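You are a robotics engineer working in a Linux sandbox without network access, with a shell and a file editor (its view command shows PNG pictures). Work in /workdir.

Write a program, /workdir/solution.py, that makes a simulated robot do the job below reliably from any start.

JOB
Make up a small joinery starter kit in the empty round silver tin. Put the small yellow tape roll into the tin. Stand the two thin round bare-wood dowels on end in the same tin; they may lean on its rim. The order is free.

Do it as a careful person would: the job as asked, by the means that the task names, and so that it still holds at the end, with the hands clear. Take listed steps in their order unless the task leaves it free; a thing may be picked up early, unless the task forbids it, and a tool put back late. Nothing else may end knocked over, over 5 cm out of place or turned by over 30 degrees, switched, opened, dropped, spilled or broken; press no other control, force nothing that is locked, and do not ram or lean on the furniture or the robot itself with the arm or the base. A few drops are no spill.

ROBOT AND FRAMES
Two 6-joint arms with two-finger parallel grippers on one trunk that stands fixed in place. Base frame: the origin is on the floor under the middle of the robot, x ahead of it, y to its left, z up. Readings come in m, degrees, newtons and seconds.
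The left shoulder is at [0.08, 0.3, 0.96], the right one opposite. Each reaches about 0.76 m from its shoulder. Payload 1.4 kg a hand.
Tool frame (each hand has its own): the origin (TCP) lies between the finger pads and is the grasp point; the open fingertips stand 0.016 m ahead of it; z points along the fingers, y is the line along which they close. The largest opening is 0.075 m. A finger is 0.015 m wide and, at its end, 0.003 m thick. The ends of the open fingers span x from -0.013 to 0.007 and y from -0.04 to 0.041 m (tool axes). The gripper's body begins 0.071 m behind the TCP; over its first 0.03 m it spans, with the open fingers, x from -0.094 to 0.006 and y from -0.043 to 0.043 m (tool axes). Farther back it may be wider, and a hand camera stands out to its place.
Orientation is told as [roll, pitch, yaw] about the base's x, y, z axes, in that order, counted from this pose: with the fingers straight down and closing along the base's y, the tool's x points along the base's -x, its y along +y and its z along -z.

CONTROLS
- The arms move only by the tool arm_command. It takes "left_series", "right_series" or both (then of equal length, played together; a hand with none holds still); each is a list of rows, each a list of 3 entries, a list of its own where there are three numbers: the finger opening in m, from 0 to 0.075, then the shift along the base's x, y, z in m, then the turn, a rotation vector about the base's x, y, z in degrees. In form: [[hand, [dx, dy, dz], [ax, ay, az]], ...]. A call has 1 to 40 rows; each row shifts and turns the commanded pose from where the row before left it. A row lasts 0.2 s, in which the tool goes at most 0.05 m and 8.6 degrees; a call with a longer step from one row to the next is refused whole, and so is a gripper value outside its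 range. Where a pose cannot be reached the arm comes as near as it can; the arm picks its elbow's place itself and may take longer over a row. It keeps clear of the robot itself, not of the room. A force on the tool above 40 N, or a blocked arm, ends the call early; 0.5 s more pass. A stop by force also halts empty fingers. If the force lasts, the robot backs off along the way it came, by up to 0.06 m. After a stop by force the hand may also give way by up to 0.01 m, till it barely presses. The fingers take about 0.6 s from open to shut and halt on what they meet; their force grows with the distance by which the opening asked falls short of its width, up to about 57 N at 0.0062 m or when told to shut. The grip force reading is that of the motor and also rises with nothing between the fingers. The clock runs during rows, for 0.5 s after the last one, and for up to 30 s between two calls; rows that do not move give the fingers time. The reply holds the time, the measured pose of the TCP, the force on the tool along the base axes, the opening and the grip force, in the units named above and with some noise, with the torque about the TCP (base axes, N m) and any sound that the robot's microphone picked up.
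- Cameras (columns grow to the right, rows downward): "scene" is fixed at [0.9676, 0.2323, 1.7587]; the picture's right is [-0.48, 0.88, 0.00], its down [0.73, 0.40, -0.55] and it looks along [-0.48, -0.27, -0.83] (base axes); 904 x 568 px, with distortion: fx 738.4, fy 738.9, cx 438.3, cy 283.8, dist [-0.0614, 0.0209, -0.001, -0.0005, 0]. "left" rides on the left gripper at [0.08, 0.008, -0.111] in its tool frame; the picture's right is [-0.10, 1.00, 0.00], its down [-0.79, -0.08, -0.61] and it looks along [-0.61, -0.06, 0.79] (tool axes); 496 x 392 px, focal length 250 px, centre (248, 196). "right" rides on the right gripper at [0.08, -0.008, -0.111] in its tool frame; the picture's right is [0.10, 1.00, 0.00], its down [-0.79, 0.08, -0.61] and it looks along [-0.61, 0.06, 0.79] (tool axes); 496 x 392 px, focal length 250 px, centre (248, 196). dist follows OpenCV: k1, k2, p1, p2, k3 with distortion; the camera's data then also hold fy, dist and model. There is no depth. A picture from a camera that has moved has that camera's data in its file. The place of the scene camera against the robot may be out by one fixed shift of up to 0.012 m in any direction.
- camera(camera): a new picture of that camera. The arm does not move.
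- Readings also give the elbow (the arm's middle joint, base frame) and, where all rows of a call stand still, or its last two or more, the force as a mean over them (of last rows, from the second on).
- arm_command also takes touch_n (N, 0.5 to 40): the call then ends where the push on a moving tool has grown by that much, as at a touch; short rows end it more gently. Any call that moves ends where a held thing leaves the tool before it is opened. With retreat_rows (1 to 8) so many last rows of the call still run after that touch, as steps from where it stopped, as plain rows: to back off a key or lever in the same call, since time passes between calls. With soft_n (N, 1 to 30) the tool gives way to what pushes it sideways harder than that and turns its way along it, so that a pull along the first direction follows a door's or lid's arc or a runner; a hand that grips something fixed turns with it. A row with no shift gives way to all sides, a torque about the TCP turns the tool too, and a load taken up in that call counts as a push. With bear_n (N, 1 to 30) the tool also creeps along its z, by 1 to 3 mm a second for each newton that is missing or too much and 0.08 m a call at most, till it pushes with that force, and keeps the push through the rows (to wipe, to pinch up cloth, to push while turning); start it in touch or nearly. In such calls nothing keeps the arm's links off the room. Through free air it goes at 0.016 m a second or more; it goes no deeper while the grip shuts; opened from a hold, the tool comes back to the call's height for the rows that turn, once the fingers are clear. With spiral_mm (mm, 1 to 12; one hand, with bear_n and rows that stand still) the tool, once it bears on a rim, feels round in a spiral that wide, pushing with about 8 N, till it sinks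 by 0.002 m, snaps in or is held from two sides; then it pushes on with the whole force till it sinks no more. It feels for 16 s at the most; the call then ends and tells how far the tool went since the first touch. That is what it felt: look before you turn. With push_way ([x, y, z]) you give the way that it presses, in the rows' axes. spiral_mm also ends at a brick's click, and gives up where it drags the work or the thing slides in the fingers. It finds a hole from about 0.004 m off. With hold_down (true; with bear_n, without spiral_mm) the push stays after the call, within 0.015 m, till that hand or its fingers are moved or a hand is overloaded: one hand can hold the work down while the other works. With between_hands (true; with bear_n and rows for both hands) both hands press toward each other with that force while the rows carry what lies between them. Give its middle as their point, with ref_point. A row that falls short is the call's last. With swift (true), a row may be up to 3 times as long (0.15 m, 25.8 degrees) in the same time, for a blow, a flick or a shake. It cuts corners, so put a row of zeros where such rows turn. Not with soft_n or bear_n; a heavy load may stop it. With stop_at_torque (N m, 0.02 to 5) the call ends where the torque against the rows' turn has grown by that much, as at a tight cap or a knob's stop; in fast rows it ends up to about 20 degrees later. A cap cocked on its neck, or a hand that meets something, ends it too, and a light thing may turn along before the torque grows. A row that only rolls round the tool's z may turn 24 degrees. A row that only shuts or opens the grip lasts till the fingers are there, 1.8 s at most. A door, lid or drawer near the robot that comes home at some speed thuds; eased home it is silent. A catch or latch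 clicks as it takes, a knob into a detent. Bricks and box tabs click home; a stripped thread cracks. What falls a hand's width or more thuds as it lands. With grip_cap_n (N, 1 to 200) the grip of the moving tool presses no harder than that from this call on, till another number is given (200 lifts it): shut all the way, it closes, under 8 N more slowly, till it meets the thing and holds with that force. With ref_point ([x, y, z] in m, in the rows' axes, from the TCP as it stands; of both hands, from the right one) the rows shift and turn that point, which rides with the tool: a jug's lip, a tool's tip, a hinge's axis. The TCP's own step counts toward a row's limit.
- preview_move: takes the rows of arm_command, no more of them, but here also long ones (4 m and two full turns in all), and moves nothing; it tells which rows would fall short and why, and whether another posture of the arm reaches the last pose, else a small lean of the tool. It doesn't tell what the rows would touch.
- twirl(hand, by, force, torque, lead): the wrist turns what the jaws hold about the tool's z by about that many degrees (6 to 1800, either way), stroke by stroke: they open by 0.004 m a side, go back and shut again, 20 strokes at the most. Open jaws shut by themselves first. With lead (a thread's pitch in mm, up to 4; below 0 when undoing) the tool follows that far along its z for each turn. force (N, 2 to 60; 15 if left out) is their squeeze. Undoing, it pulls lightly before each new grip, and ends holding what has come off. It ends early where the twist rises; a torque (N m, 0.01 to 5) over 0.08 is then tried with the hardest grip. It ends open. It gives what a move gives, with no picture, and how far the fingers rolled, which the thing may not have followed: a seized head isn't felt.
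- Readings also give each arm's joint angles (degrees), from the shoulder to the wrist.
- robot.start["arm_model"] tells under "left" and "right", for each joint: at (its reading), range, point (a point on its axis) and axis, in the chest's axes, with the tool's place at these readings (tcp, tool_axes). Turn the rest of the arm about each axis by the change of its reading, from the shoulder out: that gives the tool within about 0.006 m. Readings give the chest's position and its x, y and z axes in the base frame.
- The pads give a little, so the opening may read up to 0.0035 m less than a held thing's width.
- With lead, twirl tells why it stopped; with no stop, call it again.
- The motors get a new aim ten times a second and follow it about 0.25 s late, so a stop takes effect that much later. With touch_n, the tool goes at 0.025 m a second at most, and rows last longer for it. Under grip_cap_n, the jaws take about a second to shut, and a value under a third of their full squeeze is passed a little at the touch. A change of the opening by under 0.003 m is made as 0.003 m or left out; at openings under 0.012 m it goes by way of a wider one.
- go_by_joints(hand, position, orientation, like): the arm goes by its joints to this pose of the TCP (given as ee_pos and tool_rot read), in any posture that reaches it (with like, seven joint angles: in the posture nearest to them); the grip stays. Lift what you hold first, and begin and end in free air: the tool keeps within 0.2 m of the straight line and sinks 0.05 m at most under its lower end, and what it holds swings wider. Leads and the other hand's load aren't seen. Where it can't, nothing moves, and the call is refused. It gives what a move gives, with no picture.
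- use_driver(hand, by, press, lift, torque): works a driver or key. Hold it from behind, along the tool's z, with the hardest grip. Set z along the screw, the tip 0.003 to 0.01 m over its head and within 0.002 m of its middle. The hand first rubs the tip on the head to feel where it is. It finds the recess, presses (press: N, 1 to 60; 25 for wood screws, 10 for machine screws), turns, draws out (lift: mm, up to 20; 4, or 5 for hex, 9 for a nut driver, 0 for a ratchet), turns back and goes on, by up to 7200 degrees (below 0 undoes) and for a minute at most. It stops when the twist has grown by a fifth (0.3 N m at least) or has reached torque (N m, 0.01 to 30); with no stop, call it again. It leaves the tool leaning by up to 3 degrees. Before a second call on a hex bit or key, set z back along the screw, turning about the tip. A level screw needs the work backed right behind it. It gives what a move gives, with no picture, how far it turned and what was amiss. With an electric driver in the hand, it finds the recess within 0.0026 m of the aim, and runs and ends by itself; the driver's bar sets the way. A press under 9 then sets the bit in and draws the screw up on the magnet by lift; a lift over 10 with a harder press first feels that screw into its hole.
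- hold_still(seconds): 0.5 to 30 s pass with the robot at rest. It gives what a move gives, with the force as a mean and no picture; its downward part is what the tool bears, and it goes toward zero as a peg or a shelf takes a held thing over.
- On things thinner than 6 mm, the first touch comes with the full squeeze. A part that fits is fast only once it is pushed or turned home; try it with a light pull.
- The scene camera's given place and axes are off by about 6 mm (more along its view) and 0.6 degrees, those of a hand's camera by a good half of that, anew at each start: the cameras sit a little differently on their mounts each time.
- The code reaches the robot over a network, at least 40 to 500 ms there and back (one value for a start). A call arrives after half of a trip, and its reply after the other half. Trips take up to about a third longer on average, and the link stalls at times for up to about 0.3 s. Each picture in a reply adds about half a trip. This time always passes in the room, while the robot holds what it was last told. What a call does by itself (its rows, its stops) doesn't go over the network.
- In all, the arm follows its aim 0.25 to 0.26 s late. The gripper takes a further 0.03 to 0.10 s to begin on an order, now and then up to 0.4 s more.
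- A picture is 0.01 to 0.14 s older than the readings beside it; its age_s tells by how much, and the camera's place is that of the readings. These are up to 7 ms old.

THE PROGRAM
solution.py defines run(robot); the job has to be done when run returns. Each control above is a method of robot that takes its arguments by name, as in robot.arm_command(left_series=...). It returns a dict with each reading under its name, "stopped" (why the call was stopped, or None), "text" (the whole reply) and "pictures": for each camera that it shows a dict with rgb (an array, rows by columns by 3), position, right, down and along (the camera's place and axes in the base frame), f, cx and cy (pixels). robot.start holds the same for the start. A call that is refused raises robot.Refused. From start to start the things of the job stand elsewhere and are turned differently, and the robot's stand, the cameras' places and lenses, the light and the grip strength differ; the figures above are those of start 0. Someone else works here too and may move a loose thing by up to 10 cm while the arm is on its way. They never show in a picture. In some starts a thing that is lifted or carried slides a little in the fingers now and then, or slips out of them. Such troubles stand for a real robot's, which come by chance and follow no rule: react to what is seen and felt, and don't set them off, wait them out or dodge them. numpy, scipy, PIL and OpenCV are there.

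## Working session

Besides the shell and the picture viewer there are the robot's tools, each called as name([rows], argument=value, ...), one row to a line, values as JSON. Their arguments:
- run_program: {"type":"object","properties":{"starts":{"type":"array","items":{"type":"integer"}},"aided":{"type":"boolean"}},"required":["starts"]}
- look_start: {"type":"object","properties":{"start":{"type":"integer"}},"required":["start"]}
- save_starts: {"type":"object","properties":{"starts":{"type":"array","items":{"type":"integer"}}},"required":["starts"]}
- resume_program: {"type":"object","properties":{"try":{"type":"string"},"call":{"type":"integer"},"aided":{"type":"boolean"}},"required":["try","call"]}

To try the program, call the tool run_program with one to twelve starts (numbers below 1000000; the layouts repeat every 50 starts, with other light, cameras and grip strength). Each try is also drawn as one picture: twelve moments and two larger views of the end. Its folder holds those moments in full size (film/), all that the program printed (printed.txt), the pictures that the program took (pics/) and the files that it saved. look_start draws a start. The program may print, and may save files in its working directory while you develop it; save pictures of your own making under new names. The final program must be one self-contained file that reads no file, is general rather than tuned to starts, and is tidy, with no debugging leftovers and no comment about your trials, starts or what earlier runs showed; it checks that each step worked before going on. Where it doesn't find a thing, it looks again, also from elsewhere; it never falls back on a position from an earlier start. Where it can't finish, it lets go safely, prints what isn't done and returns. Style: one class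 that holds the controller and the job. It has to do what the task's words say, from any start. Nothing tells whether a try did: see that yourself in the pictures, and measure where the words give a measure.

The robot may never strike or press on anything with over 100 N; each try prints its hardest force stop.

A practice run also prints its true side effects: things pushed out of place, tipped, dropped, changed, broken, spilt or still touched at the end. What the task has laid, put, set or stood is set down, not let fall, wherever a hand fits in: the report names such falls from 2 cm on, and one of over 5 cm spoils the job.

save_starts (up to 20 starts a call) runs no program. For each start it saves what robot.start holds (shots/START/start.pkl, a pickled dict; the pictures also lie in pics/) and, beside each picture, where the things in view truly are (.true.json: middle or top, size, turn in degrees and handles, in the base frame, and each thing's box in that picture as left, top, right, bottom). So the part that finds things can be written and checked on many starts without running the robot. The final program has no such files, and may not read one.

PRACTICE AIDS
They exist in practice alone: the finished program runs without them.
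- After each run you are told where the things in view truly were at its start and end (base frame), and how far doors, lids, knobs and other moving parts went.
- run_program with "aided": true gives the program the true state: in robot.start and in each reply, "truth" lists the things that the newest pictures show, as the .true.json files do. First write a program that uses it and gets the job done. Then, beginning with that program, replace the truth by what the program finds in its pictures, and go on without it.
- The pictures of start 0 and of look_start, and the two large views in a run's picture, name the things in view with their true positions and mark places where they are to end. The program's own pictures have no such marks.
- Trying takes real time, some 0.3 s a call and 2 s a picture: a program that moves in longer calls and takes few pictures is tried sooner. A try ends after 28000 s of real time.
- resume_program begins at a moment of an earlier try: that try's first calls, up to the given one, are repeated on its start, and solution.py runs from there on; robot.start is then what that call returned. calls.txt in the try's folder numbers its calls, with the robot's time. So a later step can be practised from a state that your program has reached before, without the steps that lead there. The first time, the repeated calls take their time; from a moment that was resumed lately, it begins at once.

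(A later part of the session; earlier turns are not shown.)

```bash
cd /workdir/dev; wc -l parts/*.py *.py; cat parts/10_head.py parts/20_geom.py
```

```text
    24 parts/10_head.py
   133 parts/20_geom.py
   190 parts/30_calib.py
   259 parts/40_find.py
    91 parts/50_plan.py
   184 parts/55_grasp.py
   485 parts/60_class.py
    77 arm.py
    28 ba.py
    27 base.py
    34 base2.py
    16 dev_cal.py
    79 dev_run.py
    17 dev_track.py
    39 errm.py
   111 exlib.py
    12 kin.py
  1366 lib.py
    17 mont.py
    53 reg.py
    12 st.py
    16 t1.py
    20 t2.py
    20 t3.py
    21 t4.py
    31 t5.py
    11 t6.py
    26 t7.py
    41 t8.py
    19 t9.py
    38 tex.py
    19 ties.py
  3516 total
"""Puts a tape roll into a tin and stands two dowels in it.

Each arm first calibrates itself against the grain of the bench. Things are then found by fitting
their shapes to the pictures, and each grasp is planned together with the way of setting down.
Lengths are in metres and angles in degrees; a pose is a pair of a place and a matrix of axes.
"""
from types import SimpleNamespace as Record

import cv2
import numpy as np
from scipy.optimize import least_squares
from scipy.spatial import cKDTree
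from scipy.spatial.transform import Rotation

SIDES = ('left', 'right')
UP = np.array([0.0, 0.0, 1.0])
TOOL_DOWN = np.diag([-1.0, 1.0, -1.0])

BENCH_HEIGHT = 0.88
TIN_RADIUS, TIN_INSIDE, TIN_HEIGHT, TIN_FLOOR = 0.045, 0.0435, 0.075, 0.002
TAPE_RADIUS, TAPE_HOLE, TAPE_HEIGHT = 0.031, 0.016, 0.019
DOWEL_RADIUS, DOWEL_LENGTH = 0.005, 0.14


# ---------------------------------------------------------------- geometry and kinematics

def length(vectors):
    return np.linalg.norm(vectors, axis=-1)


def unit(vectors):
    return vectors / np.maximum(length(vectors), 1e-9)[..., None]


def grid(*values):
    """All combinations of the values, one flat array for each argument."""
    return [a.ravel() for a in np.meshgrid(*values, indexing='ij')]


def heading(degrees):
    """Level unit vectors."""
    angle = np.radians(degrees)
    return np.stack([np.cos(angle), np.sin(angle), np.zeros_like(angle)], -1)


def about(index, degrees):
    """Rotation matrices about the x, y or z axis."""
    angle = np.radians(np.asarray(degrees, float))
    i, j = (index + 1) % 3, (index + 2) % 3
    out = np.zeros(angle.shape + (3, 3))
    out[..., index, index] = 1.0
    out[..., i, i] = out[..., j, j] = np.cos(angle)
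    out[..., j, i] = np.sin(angle)
    out[..., i, j] = -np.sin(angle)
    return out


def turn(vector):
    """Rotation matrices from rotation vectors."""
    return Rotation.from_rotvec(vector, degrees=True).as_matrix()


def turn_between(before, after):
    return Rotation.from_matrix(after @ np.swapaxes(before, -1, -2)).as_rotvec(degrees=True)


def carry(points, place, axes):
    """Points that ride with a pose, or with each of many poses, in the base frame."""
    return place[..., None, :] + points @ np.swapaxes(axes, -1, -2)


def apply(axes, vectors):
    return np.einsum('...ij,...j->...i', axes, vectors)


def gap_to_rod(points, start, end):
    """Distance of points from a line segment."""
    run = end - start
    share = np.clip(((points - start) * run).sum(-1) / (run * run).sum(-1), 0, 1)
    return length(points - start - share[..., None] * run)


MOVING_JOINTS = [0, 1, 3, 4, 5, 6]
SQUARE_POSTURE = np.array([0.0, 0.0, 0.0, 90.0, 0.0, 90.0, 0.0])
HAND_MASS = np.array([-0.04, 0.0, -0.10])
TOOL_AHEAD = np.array([[0.0, 0.0, 1.0], [0.0, 1.0, 0.0], [-1.0, 0.0, 0.0]])


def build_arm(model, chest):
    """Link lengths and joint ranges, counted from the posture with the forearm and tool ahead.

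    The joints are yaw, shoulder, elbow, pitch, swing and roll.
    """
    spin, shift, points, axes = np.eye(3), np.array(chest, float), [], []
    for k in MOVING_JOINTS:
        point, axis = np.array(model['point'][k]), unit(np.array(model['axis'][k]))
        points.append(spin @ point + shift)
        axes.append(spin @ axis)
        step = turn(axis * (SQUARE_POSTURE[k] - model['at'][k]))
        shift, spin = shift + spin @ (point - step @ point), spin @ step
    sign = np.sign([axis[i] for axis, i in zip(axes, (2, 1, 1, 1, 2, 0))])
    ends = (np.array(model['range']).T - SQUARE_POSTURE)[:, MOVING_JOINTS] * sign
    base = np.array([points[0][0], points[0][1], points[1][2]])
    wrist = np.array([points[4][0], base[1], points[5][2]])
    return Record(base=base, links=np.diff([base, *points[1:4], wrist], axis=0) * [1, 0, 1],
                  tool=(spin @ model['tcp'] + shift - wrist) * [1, 0, 1],
                  low=ends.min(0), high=ends.max(0), tilt=np.eye(3), offset=np.zeros(6), flex=np.zeros(6))


def forward(arm, joints):
    """The tool's place and axes, and the places of shoulder, elbow, forearm's end and wrist."""
    yaw = arm.tilt @ about(2, joints[..., 0])
    frames = [yaw] + [yaw @ about(1, joints[..., 1:k].sum(-1)) for k in (2, 3, 4)]
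    chain = arm.base + np.cumsum([frame @ link for frame, link in zip(frames, arm.links)], axis=0)
    hand = frames[-1] @ about(2, joints[..., 4]) @ about(0, joints[..., 5])
    return chain[-1] + hand @ arm.tool, hand @ TOOL_AHEAD, chain


def inverse(arm, place, axes):
    """The joints for tool poses, and their room to the nearest limit (below 0: out of reach)."""
    hand = arm.tilt.T @ axes @ TOOL_AHEAD.T
    wrist = (place - arm.base) @ arm.tilt - hand @ arm.tool
    yaw = np.degrees(np.arctan2(wrist[..., 1], wrist[..., 0]))
    local = about(2, -yaw) @ hand
    pitch = np.arctan2(-local[..., 2, 0], local[..., 0, 0])
    swing = np.arcsin(np.clip(local[..., 1, 0], -1, 1))
    roll = np.arctan2(-local[..., 1, 2], local[..., 1, 1])
    inner, upper, fore, outer = (complex(link[0], -link[2]) for link in arm.links)
    goal = length(wrist[..., :2]) - 1j * wrist[..., 2] - inner - outer * np.exp(1j * pitch)
    cosine = (abs(goal) ** 2 - abs(upper) ** 2 - abs(fore) ** 2) / (2 * abs(upper * fore))
    bend = np.arccos(np.clip(cosine, -1, 1))
    elbow = bend - np.angle(fore / upper)
    shoulder = np.angle(goal / (upper + fore * np.exp(1j * elbow)))
    joints = np.stack([yaw, *np.degrees([shoulder, elbow, pitch - shoulder - elbow, swing, roll])], -1)
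    return joints, np.where(abs(cosine) < 1, joint_room(arm, joints), -90.0)


def levers(arm, joints):
    """The lever of the hand's weight about each joint."""
    place, axes, _ = forward(arm, joints[..., None, :] + np.eye(7, 6, -1))
    height = (place + axes @ HAND_MASS)[..., 2]
    return np.degrees(height[..., :1] - height[..., 1:])


def joint_error(arm, joints):
    """How far the true joint angles lie from those that are read."""
    return arm.offset + arm.flex * levers(arm, joints)


def joint_room(arm, joints):
    """Degrees to the nearest joint limit or to the stretched elbow, by the true and the read angles."""
    both = np.stack([joints, joints - arm.offset])
    bend = both[..., 2] + np.degrees(np.arctan2(arm.links[1][2], arm.links[1][0])
                                     - np.arctan2(arm.links[2][2], arm.links[2][0]))
    return np.minimum(np.minimum(both - arm.low, arm.high - both).min(-1), bend - 12.0).min(0)
```

```bash
cd /workdir/dev; cat parts/40_find.py
```

```text
# ---------------------------------------------------------------- finding things
# A thing is given by the two ends of its axis.

FINGER_PROFILE = np.array([[0.016, -0.005, 0.003], [-0.018, -0.039, 0.007], [-0.037, -0.062, 0.0145],
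                           [-0.050, -0.094, 0.020], [-0.071, -0.094, 0.020]])
FINGER_FRONT = 0.007
RING = heading(np.arange(0.0, 360.0, 7.5))


def finger_edges(opening, sign, depths):
    """The four long edges of a finger; the profile gives depth, back edge and thickness."""
    back, thick = (np.interp(-depths, -FINGER_PROFILE[:, 0], FINGER_PROFILE[:, k]) for k in (1, 2))
    return np.array([np.stack(np.broadcast_arrays(x, sign * (opening / 2 + y), depths), -1)
                     for x in (back, FINGER_FRONT) for y in (0.0, thick)])


def robot_parts(arm, joints, opening):
    """An arm and its hand as convex parts, each given by its corners."""
    place, axes, chain = forward(arm, joints)
    corners = np.stack(grid(*[[-1.0, 1.0]] * 3), -1)
    hand = [finger_edges(opening, sign, FINGER_PROFILE[k:k + 2, 0]).reshape(-1, 3)
            for sign in (-1, 1) for k in range(len(FINGER_PROFILE) - 1)]
    hand += [middle + corners * half for middle, half in
             [([-0.046, 0.0, -0.08], [0.052, 0.045, 0.009]), ([-0.044, 0.0, -0.135], [0.036, 0.036, 0.05]),
              ([0.05, 0.0, -0.118], [0.055, 0.02, 0.012])]]
    return ([carry(part, place, axes) for part in hand]
            + [np.vstack([a + 0.035 * corners, b + 0.035 * corners]) for a, b in zip(chain, chain[1:])])


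def add_features(view, parts):
    """Colour measures for the searches, and the part of the picture that the robot leaves free."""
    logs = np.log(blur(view.rgb.astype(np.float32), 0.6) + 10)
    red, yellow = logs[..., 0] - logs[..., 1], logs[..., 1] - logs[..., 2]
    view.light = logs.mean(-1)
    view.red = np.maximum(red - yellow, -0.3)
    view.yellow = np.clip((yellow - 0.75 * np.abs(red) - 0.45) / 0.3, 0, 1)
    view.warmth = red + yellow
    view.wood = view.warmth * (1 - view.yellow)
    view.free = np.ones(view.rgb.shape[:2], np.float32)
    for part in parts:
        if ((part - view.place) @ view.axes[:, 2]).min() > 0.03:
            cv2.fillConvexPoly(view.free, cv2.convexHull(project(view, part).round().astype(np.int32)), 0)
    view.free = cv2.erode(view.free, np.ones((5, 5)), borderValue=0)


def visible(view, points, tin=None):
    """Which points show in the picture, past the robot and the wall of the tin."""
    seen = sample(view.free, project(view, points)) > 0.5
    if tin is not None:
        ray, start = view.place - points, points - tin
        rise = np.clip((TIN_HEIGHT - start[..., 2]) / np.maximum(ray[..., 2], 1e-3), 0, 1)
        start, ray = start[..., :2], ray[..., :2] * rise[..., None] + 1e-6
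        inside = length(start) < TIN_RADIUS
        seen &= np.where(inside, length(start + ray) < TIN_INSIDE - 0.002,
                         (rise == 0) | (gap_to_rod(np.zeros(2), start, start + ray) > TIN_RADIUS))
    return seen


def pooled(parts):
    """Mean of (values, weights) pairs over views, held down where little was seen."""
    total = sum((values * weights).mean(-1) for values, weights in parts)
    return total / np.maximum(sum(weights.mean(-1) for _, weights in parts), 0.4)


def dowel_score(views, ends, tin=None):
    """How well rods match warm bars that are not painted red and that end with them: up to 1."""
    start, axis = ends[:, None, 0], unit(ends[:, None, 1] - ends[:, None, 0])
    line = start + axis * np.linspace(0.004, DOWEL_LENGTH - 0.004, 18)[:, None]
    outward = axis * np.array([-1.0, 1.0])[:, None]
    sides, tips = [], []
    for view in views:
        def wood(points, image=view.wood):
            return sample(image, project(view, points))

        sight = unit(ends.mean(1, keepdims=True) - view.place)
        across = unit(np.cross(axis, sight)) * DOWEL_RADIUS
        steps = np.array([wood(line + 0.6 * k * across) - wood(line + 1.45 * k * across) for k in (-1, 1)])
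        steps = np.tanh(steps / 0.15)
        redder = wood(line, view.red) - np.maximum(*[wood(line + k * across, view.red) for k in (-2, 2)])
        painted = np.clip((redder - 0.07) / 0.1, 0, 1)
        sides.append((0.6 * steps.min(0) + 0.4 * steps.mean(0) - painted, visible(view, line, tin)))
        slant = (axis * sight).sum(-1, keepdims=True)
        edge = ends + outward * DOWEL_RADIUS * np.minimum(abs(slant) / np.sqrt(1.001 - slant ** 2), 2)
        step = sum(wood(edge - k * outward) - wood(edge + k * outward) for k in (0.0015, 0.003, 0.007)) / 3
        tips.append((np.tanh(step / 0.2), visible(view, edge + 0.004 * outward, tin)))
    return 0.7 * pooled(sides) + 0.3 * pooled(tips)


def tape_score(views, ends, tin=None):
    """How well rolls match the outline and hole of a yellow patch: up to 1."""
    centres, axes = ends.mean(1, keepdims=True), unit(np.diff(ends, axis=1))
    first = unit(np.cross(axes, [0.8, 0.6, 0.01]))
    spokes = RING[:, :1] * first + RING[:, 1:2] * np.cross(axes, first)
    parts = []
    for view in views:
        def yellow(points):
            return sample(view.yellow, project(view, points))

        top = axes * np.sign(((view.place - centres) * axes).sum(-1, keepdims=True)) * TAPE_HEIGHT / 2
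        facing = ((view.place - centres - spokes * TAPE_RADIUS) * spokes).sum(-1, keepdims=True) > 0
        rim = centres + np.where(facing, -top, top) + spokes * TAPE_RADIUS
        outline = sum(yellow(rim - k * spokes) - yellow(rim + k * spokes) for k in (0.001, 0.0025, 0.006)) / 3
        parts.append((outline, visible(view, rim, tin)))
        hole = centres + top + spokes * (TAPE_HOLE + 0.0015)
        inner = sum(yellow(hole + k * spokes) - yellow(hole - k * spokes) for k in (0.001, 0.0025, 0.006)) / 3
        parts.append((inner, 0.7 * visible(view, hole, tin)))
    return pooled(parts)


def tin_score(views, ends, tin=None):
    """How well upright tins match a rim and a base: up to 1."""
    parts = []
    for view in views:
        def step(image, points, gap):
            return sample(image, project(view, points + gap * RING)) - sample(image, project(view, points - gap * RING))

        rim = ends[:, 1:] + RING * (TIN_RADIUS + TIN_INSIDE) / 2
        edge = sum(np.tanh(step(view.warmth, rim, k) / 0.2 + abs(step(view.light, rim, k)) / 0.8)
                   for k in (0.0015, 0.003, 0.006)) / 3
        parts.append((edge, visible(view, rim)))
        base = ends[:, :1] + RING * TIN_RADIUS
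        facing = (unit(view.place - base) * RING).sum(-1) > 0.1
        edge = sum(np.tanh(step(view.light, base, k) / 0.25) for k in (0.0015, 0.004)) / 2
        parts.append((edge, 0.5 * facing * visible(view, base)))
    return pooled(parts)


SCORES = {'tin': tin_score, 'tape': tape_score, 'dowel': dowel_score}
FOUND = {'tin': 0.42, 'tape': 0.22, 'dowel': 0.3}


def fit(kind, views, ends, shifts, turns=(), tin=None):
    """Fits a thing to the views by a narrowing random search along shifts and turns of given spread."""
    basis = np.array([[*shift, 0, 0, 0] for shift in shifts] + [[0, 0, 0, *spin] for spin in turns])
    rng, middle = np.random.default_rng(0), ends.mean(0)
    best, spread = np.zeros(len(basis)), np.ones(len(basis))
    for _ in range(4 + len(basis)):
        trials = np.vstack([best, best + spread * rng.normal(size=(50 * len(basis), len(basis)))])
        moves = trials @ basis
        moved = carry(ends - middle, middle + moves[:, :3], turn(moves[:, 3:]))
        values = SCORES[kind](views, moved, tin)
        order = np.argsort(-values)
        best, spread = trials[order[0]], np.maximum(trials[order[:len(order) // 10]].std(0), 0.45 * spread)
    return Record(ends=moved[order[0]], score=values[order[0]], found=values[order[0]] > FOUND[kind])


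def fit_resting(kind, views, ends, spread, tin=None):
    """Fits a thing that stays on its level."""
    return fit(kind, views, ends, spread * np.eye(3)[:2], [600 * spread * UP] * (kind == 'dowel'), tin)


def resting(kind, x, y, level, yaw=0.0):
    """The ends of a thing that rests on a level, a dowel on its side."""
    if kind == 'dowel':
        return np.array([x, y, level + DOWEL_RADIUS]) + np.array([[-0.5], [0.5]]) * DOWEL_LENGTH * heading(yaw)
    return np.array([[x, y, level], [x, y, level + (TIN_HEIGHT if kind == 'tin' else TAPE_HEIGHT)]])


def fused_map(views, feature, height, tin):
    """A colour measure on a level plane, less its surroundings, as a mean over the views."""
    points = map_points(height, 2)
    total, weight = 0.0, 1.0
    for view in views:
        away = points - view.place
        seen = (visible(view, points, tin) & (length(away[..., :2]) < -2.5 * away[..., 2])).astype(np.float32)
        values = sample(getattr(view, feature), project(view, points))
        total = total + seen * np.clip(values - blur(values * seen, 20) / (blur(seen, 20) + 1e-6), -0.4, 0.4)
        weight = weight + seen
    return total / weight


def search(kind, views, bench, tin=None, count=5):
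    """Things of a kind that rest anywhere on the bench, fitted, the best first."""
    feature, height = {'tin': ('warmth', TIN_HEIGHT), 'tape': ('yellow', TAPE_HEIGHT),
                       'dowel': ('wood', DOWEL_RADIUS)}[kind]
    image = fused_map(views, feature, bench + height, tin)
    offsets = np.stack(np.meshgrid(*[np.arange(-36, 37) * 2 * MAP_CELL] * 2, indexing='ij'), -1)
    radius = length(offsets)

    def mean(region):
        return cv2.filter2D(image, -1, (region / region.sum()).astype(np.float32))

    headings = np.arange(0.0, 180.0, 5.0)
    if kind == 'dowel':
        responses = []
        for angle in headings:
            along, across = np.moveaxis(offsets @ about(2, angle)[:2, :2], -1, 0)
            halves = [abs(along - k * DOWEL_LENGTH / 4) < DOWEL_LENGTH / 4 for k in (-1, 1)]
            cores = [mean(half & (abs(across) < 0.0035)) for half in halves]
            flanks = [mean((abs(along) < DOWEL_LENGTH / 2) & (abs(across - k) < 0.003)) for k in (-0.011, 0.011)]
            beyond = mean((abs(abs(along) - DOWEL_LENGTH / 2 - 0.012) < 0.007) & (abs(across) < 0.0035))
            responses.append(np.minimum(*cores) - np.maximum(np.maximum(*flanks), beyond))
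    elif kind == 'tape':
        responses = [mean((radius > TAPE_HOLE) & (radius < TAPE_RADIUS)) - mean(abs(radius - 0.048) < 0.006)]
    else:
        responses = [mean(abs(radius - TIN_RADIUS - 0.005) < 0.004) - mean(abs(radius - TIN_RADIUS + 0.006) < 0.004)]
    response, which, found = np.max(responses, 0), np.argmax(responses, 0), []
    for _ in range(count):
        i, j = np.unravel_index(response.argmax(), response.shape)
        ends = resting(kind, MAP_X[2 * i], MAP_Y[2 * j], bench, headings[which[i, j]])
        found.append(fit_resting(kind, views, ends, 0.003, tin))
        response[gap_to_rod(map_points(bench, 2), *ends) < (0.013 if kind == 'dowel' else 0.03)] = -1
    return distinct(found, 0.008 if kind == 'dowel' else 0.05)


def distinct(fits, apart):
    """The fits that count as found, the best first, without those that lie along a better one."""
    kept = []
    for one in sorted(fits, key=lambda one: -one.score):
        line = np.linspace(*one.ends, 7)
        if one.found and all(np.median(gap_to_rod(line, *other.ends)) > apart for other in kept):
            kept.append(one)
    return kept


def search_standing(views, tin):
    """The dowels that stand in the tin, fitted, the best first."""
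    radius, bearing, yaw, lean = grid([0.006, 0.016, 0.03], np.arange(0.0, 360, 40), np.arange(0.0, 360, 4), [0.93, 1.0])
    feet = tin + TIN_FLOOR * UP + radius[:, None] * heading(bearing)
    rims = tin + TIN_HEIGHT * UP + heading(yaw) * (TIN_INSIDE - DOWEL_RADIUS) * lean[:, None]
    ends = np.stack([feet, feet + DOWEL_LENGTH * unit(rims - feet)], 1)
    values, found = dowel_score(views, ends, tin), []
    for _ in range(4):
        best = ends[values.argmax()]
        found.append(fit('dowel', views, best, 0.002 * np.eye(3), 2.5 * np.eye(3)[:2], tin))
        values[gap_to_rod(0.3 * ends[:, 0] + 0.7 * ends[:, 1], *found[-1].ends) < 0.009] = -1
    return [one for one in distinct(found, 0.007) if length((one.ends[0] - tin)[:2]) < TIN_INSIDE]


def find_edge(views, bench):
    """The x of the bench's front edge: from there on the views agree on the grain."""
    total, squares, count = 0.0, 0.0, 0.0
    for view in views:
        grain, valid = grain_map(view, bench)
        grain = blur(grain, 1.0)
        total, squares, count = total + grain, squares + grain ** 2, count + valid
    agreement = blur(total ** 2 - squares, 4) / (blur(np.maximum(count - 1, 1) * squares, 4) + 1e-3)
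    return MAP_X[np.argmax(np.median(agreement[:, abs(MAP_Y) < 0.4], axis=1) > 0.3)]


def find_clutter(views, bench, edge, known):
    """A map of the distance to where no views see the light bench top, but for known rods."""
    points, shades = map_points(bench, 4), []
    for view in views:
        away = points - view.place
        seen = visible(view, points) & (length(away[..., :2]) < -2.2 * away[..., 2])
        if seen.any():
            light = sample(view.light, project(view, points))
            shades.append(np.where(seen, light - np.percentile(light[seen], 75), -9.0))
    shades = np.sort(shades, axis=0)
    shade = np.take_along_axis(shades, -1 - (shades > -9).sum(0, keepdims=True) // 3, 0)[0]
    dark = (shade < -0.6) & (points[..., 0] > edge + 0.05)
    for start, end, radius in known:
        dark &= gap_to_rod(points[..., :2], start[:2], end[:2] + 1e-6) > radius + 0.02
    dark = cv2.morphologyEx(dark.astype(np.uint8), cv2.MORPH_OPEN, np.ones((5, 5)))
    outside, inside = (cv2.distanceTransform(mask, cv2.DIST_L2, 5) for mask in (1 - dark, dark))
    return cv2.resize(outside - inside, (len(MAP_Y), len(MAP_X))) * 4 * MAP_CELL
```

```bash
cd /workdir/dev; cat parts/50_plan.py parts/55_grasp.py
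```

```text
# ---------------------------------------------------------------- room to move

CLUTTER_HEIGHT = 0.125
ALL_CLUTTER = np.full((len(MAP_X), len(MAP_Y)), -1.0, np.float32)
HAND_BODY = np.array([[x, y, -0.086, 0.021] for x in (-0.085, -0.06, -0.035, -0.01) for y in (-0.03, 0.0, 0.03)]
                     + [[-0.044, 0.0, z, 0.038] for z in (-0.12, -0.15)]
                     + [[x, 0.0, -0.115, 0.015] for x in (0.01, 0.035, 0.06)]
                     + [[0.086, y, -0.119, 0.018] for y in (-0.012, 0.012)])
LINK_RADIUS = 0.05


def balls(centres, radius):
    centres = np.reshape(centres, (-1, 3))
    return np.column_stack([centres, np.full(len(centres), radius)])


def hand_balls(opening):
    """Balls that stand for the hand, as rows of x, y, z and radius in the tool frame."""
    edges = np.array([finger_edges(opening, sign, np.linspace(0.016, -0.071, 12)) for sign in (-1, 1)])
    faces = [edges[:, 1, 3:] * share + edges[:, 3, 3:] * (1 - share) for share in (0.25, 0.5, 0.75)]
    return np.vstack([balls(edges, 0.0), balls(faces, 0.0), HAND_BODY])


def arm_balls(arm, joints, riding):
    """Centres and radii of the balls of the links and of those that ride with the tool."""
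    place, axes, chain = forward(arm, joints)
    links = [chain[k] + share * (chain[k + 1] - chain[k]) for k, share in
             [(0, 0.5), (1, 0.0), (1, 0.25), (1, 0.5), (1, 0.75), (2, 0.0), (2, 1.0)]]
    return (np.concatenate([np.stack(links, -2), carry(riding[:, :3], place, axes)], -2),
            np.concatenate([np.full(len(links), LINK_RADIUS), riding[:, 3]]))


def arm_rods(arm, joints):
    """Rods of start, end and radius that enclose an arm and its hand."""
    place, axes, chain = forward(arm, joints)
    tip, body, lens = carry(np.array([[0.0, 0.0, -0.02], [-0.044, 0.0, -0.09], [0.07, 0.0, -0.115]]), place, axes)
    line = [*chain, body, tip]
    return [(a, b, LINK_RADIUS + 0.01) for a, b in zip(line, line[1:])] + [(body, lens, LINK_RADIUS)]


def gaps(world, points):
    """The distance of points from the nearest thing on or above the bench."""
    cells = (points[..., 1::-1] - [MAP_Y[0], MAP_X[0]]) / MAP_CELL
    out = np.maximum(sample(world.clutter, cells), points[..., 2] - world.bench - CLUTTER_HEIGHT)
    for top, radius in world.drums:
        out = np.minimum(out, np.maximum(length((points - top)[..., :2]) - radius, points[..., 2] - top[2]))
    for start, end, radius in world.rods:
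        out = np.minimum(out, gap_to_rod(points, start, end) - radius)
    return out


def clearance(world, arm, joints, riding, bench=True):
    """The least distance of an arm from the things about it and, if asked, from the bench."""
    centres, radii = arm_balls(arm, joints, riding)
    room = gaps(world, centres)
    return ((np.minimum(room, centres[..., 2] - world.bench) if bench else room) - radii).min(-1)


def plan_path(world, arm, start, end, riding, rng, margin=0.025):
    """Joint angles along a way that is short and keeps clear, or None."""
    place = forward(arm, np.array([start, end]))[0]
    share = np.linspace(0, 1, 12 + int(length(place[1] - place[0]) / 0.03 + abs(end - start).max() / 8))[:, None]
    straight = start + share * (end - start)
    direct = clearance(world, arm, straight, riding)
    wanted = np.minimum(margin, np.minimum(direct[0] + 0.1 * share[:, 0], direct[-1] + 0.1 * share[::-1, 0]) - 0.003)
    if (direct >= wanted).all():
        return straight
    for spread in (12.0, 25.0, 40.0):
        swerve = rng.normal(size=(60, 1, 6)) * spread
        paths = straight + swerve * np.sin(np.pi * share).clip(0) ** 0.7
        paths = paths[joint_room(arm, paths[:, 1:-1]).min(-1) > 1.0]
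        if len(paths):
            lack = (wanted - clearance(world, arm, paths, riding)).max(-1).clip(0)
            best = np.argmin(length(np.diff(forward(arm, paths)[0], axis=1)).sum(-1) + 60 * lack)
            if lack[best] < 0.008:
                return paths[best]
    return None


def viewpoints(arm, targets, rng, distances=(0.2, 0.36)):
    """Random postures in which the hand camera sees targets past the fingers, and its places."""
    count, away = len(targets), targets - arm.base
    yaw = np.degrees(np.arctan2(away[:, 1], away[:, 0])) + rng.uniform(-70, 70, count)
    axes = about(2, yaw) @ about(1, -rng.uniform(0, 80, count)) @ TOOL_DOWN @ about(2, rng.uniform(-110, 110, count))
    lens = targets - axes @ unit(np.array([-0.25, 0.0, 1.0])) * rng.uniform(*distances, (count, 1))
    joints, room = inverse(arm, lens - axes @ arm.mount[0], axes)
    sight = unit(targets - lens)
    good = (room > 6) & (sight[:, 2] < -0.62) & (joints[:, 1] > -35)
    return joints[good], lens[good]


# ---------------------------------------------------------------- ways to take and to set down

HOVER = 0.095
OPENING = {'tape': 0.04, 'dowel': 0.03}
WIDTH = {'tape': 0.018, 'dowel': 2 * DOWEL_RADIUS}


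def shortfall(room, wanted):
    return np.clip(1 - room / wanted, 0, None) ** 2


def hand_axes(yaw, lean, pitch):
    """The fingers pitched along their flat side from straight down, leant to one finger and turned."""
    return about(2, yaw) @ about(0, lean) @ about(1, -pitch) @ TOOL_DOWN


def lowest(riding, axes):
    """The height of the lowest of the balls over the TCP."""
    return (axes[..., 2, :] @ riding[:, :3].T - riding[:, 3]).min(-1)


def bench_cost(world, place, axes):
    """The cost of bringing the hand, but for the ends of its fingers, near the bench."""
    hand = hand_balls(0.03)
    room = place[:, 2] + lowest(hand[hand[:, 2] < -0.03], axes) - world.bench
    return np.where(room > 0.006, 3 * shortfall(room, 0.025), np.inf)


def raised(pose, rise):
    """A pose lifted by a rise, and turned about its pivot by its share of the pose's tilt."""
    spin = turn(pose.tilt * rise / HOVER)
    return pose.pivot + rise * UP + apply(spin, pose.place - pose.pivot), spin @ pose.axes


def moved_with(pose, before, after):
    """A pose that follows a resting thing from one place to another."""
    runs = [complex(*(ends[1] - ends[0])[:2].round(6)) + 1e-9 for ends in (before, after)]
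    spin = about(2, np.degrees(np.angle(runs[1] / runs[0])))
    place, pivot = (after.mean(0) + spin @ (point - before.mean(0)) for point in (pose.place, pose.pivot))
    return Record(**{**vars(pose), 'place': place, 'pivot': pivot, 'axes': spin @ pose.axes})


def ranked(world, arm, place, axes, cost, riding, count, pivot=np.zeros(3)):
    """The cheapest poses to come down on from above, with the costs of reach and of nearness added.

    At the end of its reach the hand has to tilt up as it rises; it does so about a pivot that rides with it.
    """
    index = np.flatnonzero(np.isfinite(cost))
    index = index[inverse(arm, place[index], axes[index])[1] > 3]
    if not len(index):
        return []
    poses = Record(place=place[index], axes=axes[index], pivot=place[index] + axes[index] @ pivot, tilt=np.zeros(3))
    tight = inverse(arm, *raised(poses, HOVER))[1] < 4
    poses.tilt = 11.0 * tight[:, None] * unit(np.cross(poses.pivot - arm.base, UP))
    joints, room = (np.array(a) for a in zip(*[inverse(arm, *raised(poses, k * HOVER)) for k in (0, 0.5, 1)]))
    cost = (cost[index] + bench_cost(world, poses.place, poses.axes) + 0.5 * tight
            + np.where(room.min(0) > 3, 3 * shortfall(room.min(0), 20), np.inf))
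    best = np.argsort(cost)[:min(count, np.isfinite(cost).sum())]
    if not len(best):
        return []
    room = clearance(world, arm, joints[:2, best], riding, bench=False).min(0)
    cost[best] += np.where(room > 0.003, 5 * shortfall(room, 0.025), np.inf)
    return [Record(index=index[k], cost=cost[k], **{key: value[k] for key, value in vars(poses).items()})
            for k in sorted(best, key=lambda k: cost[k]) if np.isfinite(cost[k])]


def thing_balls(kind, ends):
    """Balls along a dowel, or points on the two outer edges of a roll."""
    if kind == 'dowel':
        return balls(np.linspace(*ends, 15), DOWEL_RADIUS)
    along = unit(ends[1] - ends[0])
    first = unit(np.cross(along, [0.01, 1.0, 0.01]))
    return balls(ends[:, None] + TAPE_RADIUS * (RING[::2, :1] * first + RING[::2, 1:2] * np.cross(along, first)), 0.0)


def tape_grasps(world, arm, ends):
    """Ways to take the roll by its wall, one finger in the hole, each with the roll's ends in the hand."""
    yaw, lean, pitch, inner = grid(np.arange(0.0, 360, 10), [-14.0, -7, 0, 7, 14], [0.0, 11, 22, 32, 41, 49], [-1, 1])
    wall = (TAPE_RADIUS + TAPE_HOLE - 0.003) / 2
    tips = balls([finger_edges(WIDTH['tape'], sign, np.linspace(0.016, -0.006, 12)) for sign in (-1, 1)], 0.0)
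    axes = hand_axes(0 * yaw, lean, pitch)
    points = tips[:, :3] @ np.swapaxes(axes, 1, 2)
    depth = lowest(tips, axes)
    sunk = np.ma.array(points, mask=np.repeat(points[..., 2:] > depth[:, None, None] + 0.014, 3, -1))
    middle = np.array((sunk.min(1) + sunk.max(1)) / 2)
    place = ends[0] + apply(about(2, yaw), inner[:, None] * [0, wall, 0] - middle * [1, 1, 0]) + (0.005 - depth)[:, None] * UP
    axes = about(2, yaw) @ axes
    grasps = ranked(world, arm, place, axes, ((pitch - 22) / 18) ** 2 + (lean / 8) ** 2, hand_balls(OPENING['tape']), 400)
    for grasp in grasps:
        k = grasp.index
        along = unit(UP @ grasp.axes * [1, 0, 1])
        centre = (ends.mean(0) - grasp.place) @ grasp.axes * [1, 0, 1] - [0, inner[k] * wall, 0]
        grasp.key, grasp.held = (inner[k], pitch[k]), centre + np.array([[-0.5], [0.5]]) * TAPE_HEIGHT * along
    return grasps


def tape_setting(world, arm, tin, held, near=None):
    """The best pose for letting the roll go: deep in the tin, with the fingers off its wall."""
    hand, roll = hand_balls(WIDTH['tape'] + 0.006), thing_balls('tape', held)
    lean, pitch, above = grid(np.arange(-54.0, 55, 6), np.arange(-8.0, 65, 6), [0.0, 0.007, 0.015, 0.024, 0.033])
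    axes = hand_axes(0 * lean, lean, pitch)
    centre, along = axes @ held.mean(0), axes @ unit(held[1] - held[0])
    place = (TIN_FLOOR + above - lowest(roll, axes))[:, None] * UP - centre * [1, 1, 0]
    fall = (place + centre)[:, 2] - TIN_FLOOR - TAPE_HEIGHT / 2
    keep = (fall < 0.042) & (abs(along[:, 2]) > 0.6)
    place, axes, centre, along, fall, above = (a[keep] for a in (place, axes, centre, along, fall, above))
    uphill = -unit(along * [1, 1, 0]) * np.sign(along[:, 2:])
    landing = centre + uphill * (TAPE_RADIUS * (1 - abs(along[:, 2:])) + TAPE_HEIGHT / 2 * length(along[:, :2])[:, None])
    cloud = np.concatenate([np.vstack([hand[hand[:, 3] == 0], roll])[:, :3] @ np.swapaxes(axes, 1, 2),
                            landing[:, None] + RING[::3] * (TAPE_RADIUS - 0.005)], 1)
    cloud = np.take_along_axis(cloud, np.argsort(cloud[..., 2:], 1)[:, :170], 1).astype(np.float32)
    over = cloud[..., 2] + place[:, 2:] - TIN_HEIGHT
    for step in np.geomspace(0.005, 0.0003, 20):
        spread = cloud[..., :2] + place[:, None, :2].astype(np.float32)
        room = np.maximum(TIN_INSIDE - np.hypot(spread[..., 0], spread[..., 1]), over)
        place[:, :2] -= step * unit(spread[np.arange(len(place)), room.argmin(-1)])
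    room = room.min(-1)
    cost = np.where(room > 0.001, (fall / 0.012) ** 2 + 12 * shortfall(room, 0.008) + above / 0.01, np.inf)
    which, yaw = grid(np.flatnonzero(np.isfinite(cost)), np.arange(0.0, 360, 10))
    place, axes, cost = tin[0] + apply(about(2, yaw), place[which]), about(2, yaw) @ axes[which], cost[which]
    if near is not None:
        cost = cost + length(turn_between(near, axes)) / 40
    for setting in ranked(world, arm, place, axes, cost, hand, 100, held.mean(0)):
        k = which[setting.index]
        setting.fall, setting.room, setting.above = fall[k], room[k], above[k]
        return setting
    return None


def dowel_grasps(world, arm, ends):
    """Ways to take a lying dowel near one end, each with its ends in the hand, the far one first.

    A skew grasp swings the dowel round as the fingers close.
    """
    end, flip, skew, lean, pitch, distance = grid([0, 1], [0.0, 180], np.arange(-24.0, 25, 12),
                                                  np.arange(-21.0, 22, 7), np.arange(-16.0, 49, 8), [0.105, 0.115, 0.126])
    along = unit(ends[1 - end] - ends[end])
    spot, yaw = ends[end] + distance[:, None] * along, np.degrees(np.arctan2(along[:, 1], along[:, 0])) + skew
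    axes = hand_axes(yaw + flip, lean, pitch)
    tips = balls([finger_edges(WIDTH['dowel'], sign, FINGER_PROFILE[:2, 0]) for sign in (-1, 1)], 0.0)
    place = spot - axes @ [0.001, 0.0, 0.016]
    place += axes[..., 2] * ((world.bench - place[:, 2] - lowest(tips, axes)) / axes[:, 2, 2])[:, None]
    cost = ((pitch - 10) / 28) ** 2 + (lean / 11) ** 2 + (skew / 12) ** 2 + ((distance - 0.112) / 0.02) ** 2
    grasps = ranked(world, arm, place, axes, cost, hand_balls(OPENING['dowel']), 500)
    for grasp in grasps:
        k = grasp.index
        gripped = spot[k] + np.array([[-distance[k]], [DOWEL_LENGTH - distance[k]]]) * heading(yaw[k])
        grasp.key, grasp.held = (flip[k], pitch[k], distance[k]), (gripped - grasp.place) @ grasp.axes
    return grasps


def dowel_footings(tin, hole, standing):
    """For each way of leaning, the best place for a foot in the roll's hole, and its cost."""
    lean, yaw = grid([7.0, 14, 21, 27], np.arange(0.0, 360, 15))
    frames = about(2, yaw) @ about(1, lean)
    feet = hole + np.vstack([np.zeros(3)] + [radius * RING[::3] for radius in (0.003, 0.006, 0.009)])
    rods = feet[:, None] + frames[:, None, None, :, 2] * np.linspace(0, DOWEL_LENGTH, 29)[:, None]
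    level = rods[..., 2] - tin[0, 2]
    entry = TAPE_HOLE - DOWEL_RADIUS - length(feet - hole)
    side = np.where(level < TAPE_HEIGHT + 0.004, TAPE_HOLE - length((rods - hole)[..., :2]), 1).min(-1) - DOWEL_RADIUS
    rim = np.where(level < TIN_HEIGHT + 0.003, TIN_INSIDE - length((rods - tin[0])[..., :2]), 1).min(-1) - DOWEL_RADIUS
    cost = 4 * shortfall(entry, 0.008) + shortfall(side, 0.004) + 2 * shortfall(rim, 0.006) + rim / 0.02
    for other in standing:
        swept = rods[..., ::2, None, :] + np.linspace(0, 0.1, 17)[:, None] * UP
        cost = cost + 2 * shortfall(gap_to_rod(swept, *other).min((-1, -2)) - 2 * DOWEL_RADIUS, 0.005)
    return Record(frames=frames, feet=feet[cost.argmin(-1)], cost=cost.min(-1))


def dowel_setting(world, arm, footings, held, near=None):
    """The best pose for standing a held dowel in the tin."""
    along = unit(held[1] - held[0])
    first = unit(np.cross([0.0, 1.0, 0.0], along))
    spins = about(2, np.arange(0.0, 360, 12)) @ np.array([first, np.cross(along, first), along])
    which, spin = grid(np.arange(len(footings.cost)), np.arange(len(spins)))
    axes = footings.frames[which] @ spins[spin]
    place, cost = footings.feet[which] - axes @ held[0], footings.cost[which]
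    if near is not None:
        cost = cost + length(turn_between(near, axes)) / 25
    for count in (40, 400):
        for setting in ranked(world, arm, place, axes, cost, hand_balls(0.025), count, held[0]):
            return setting
    return None
```

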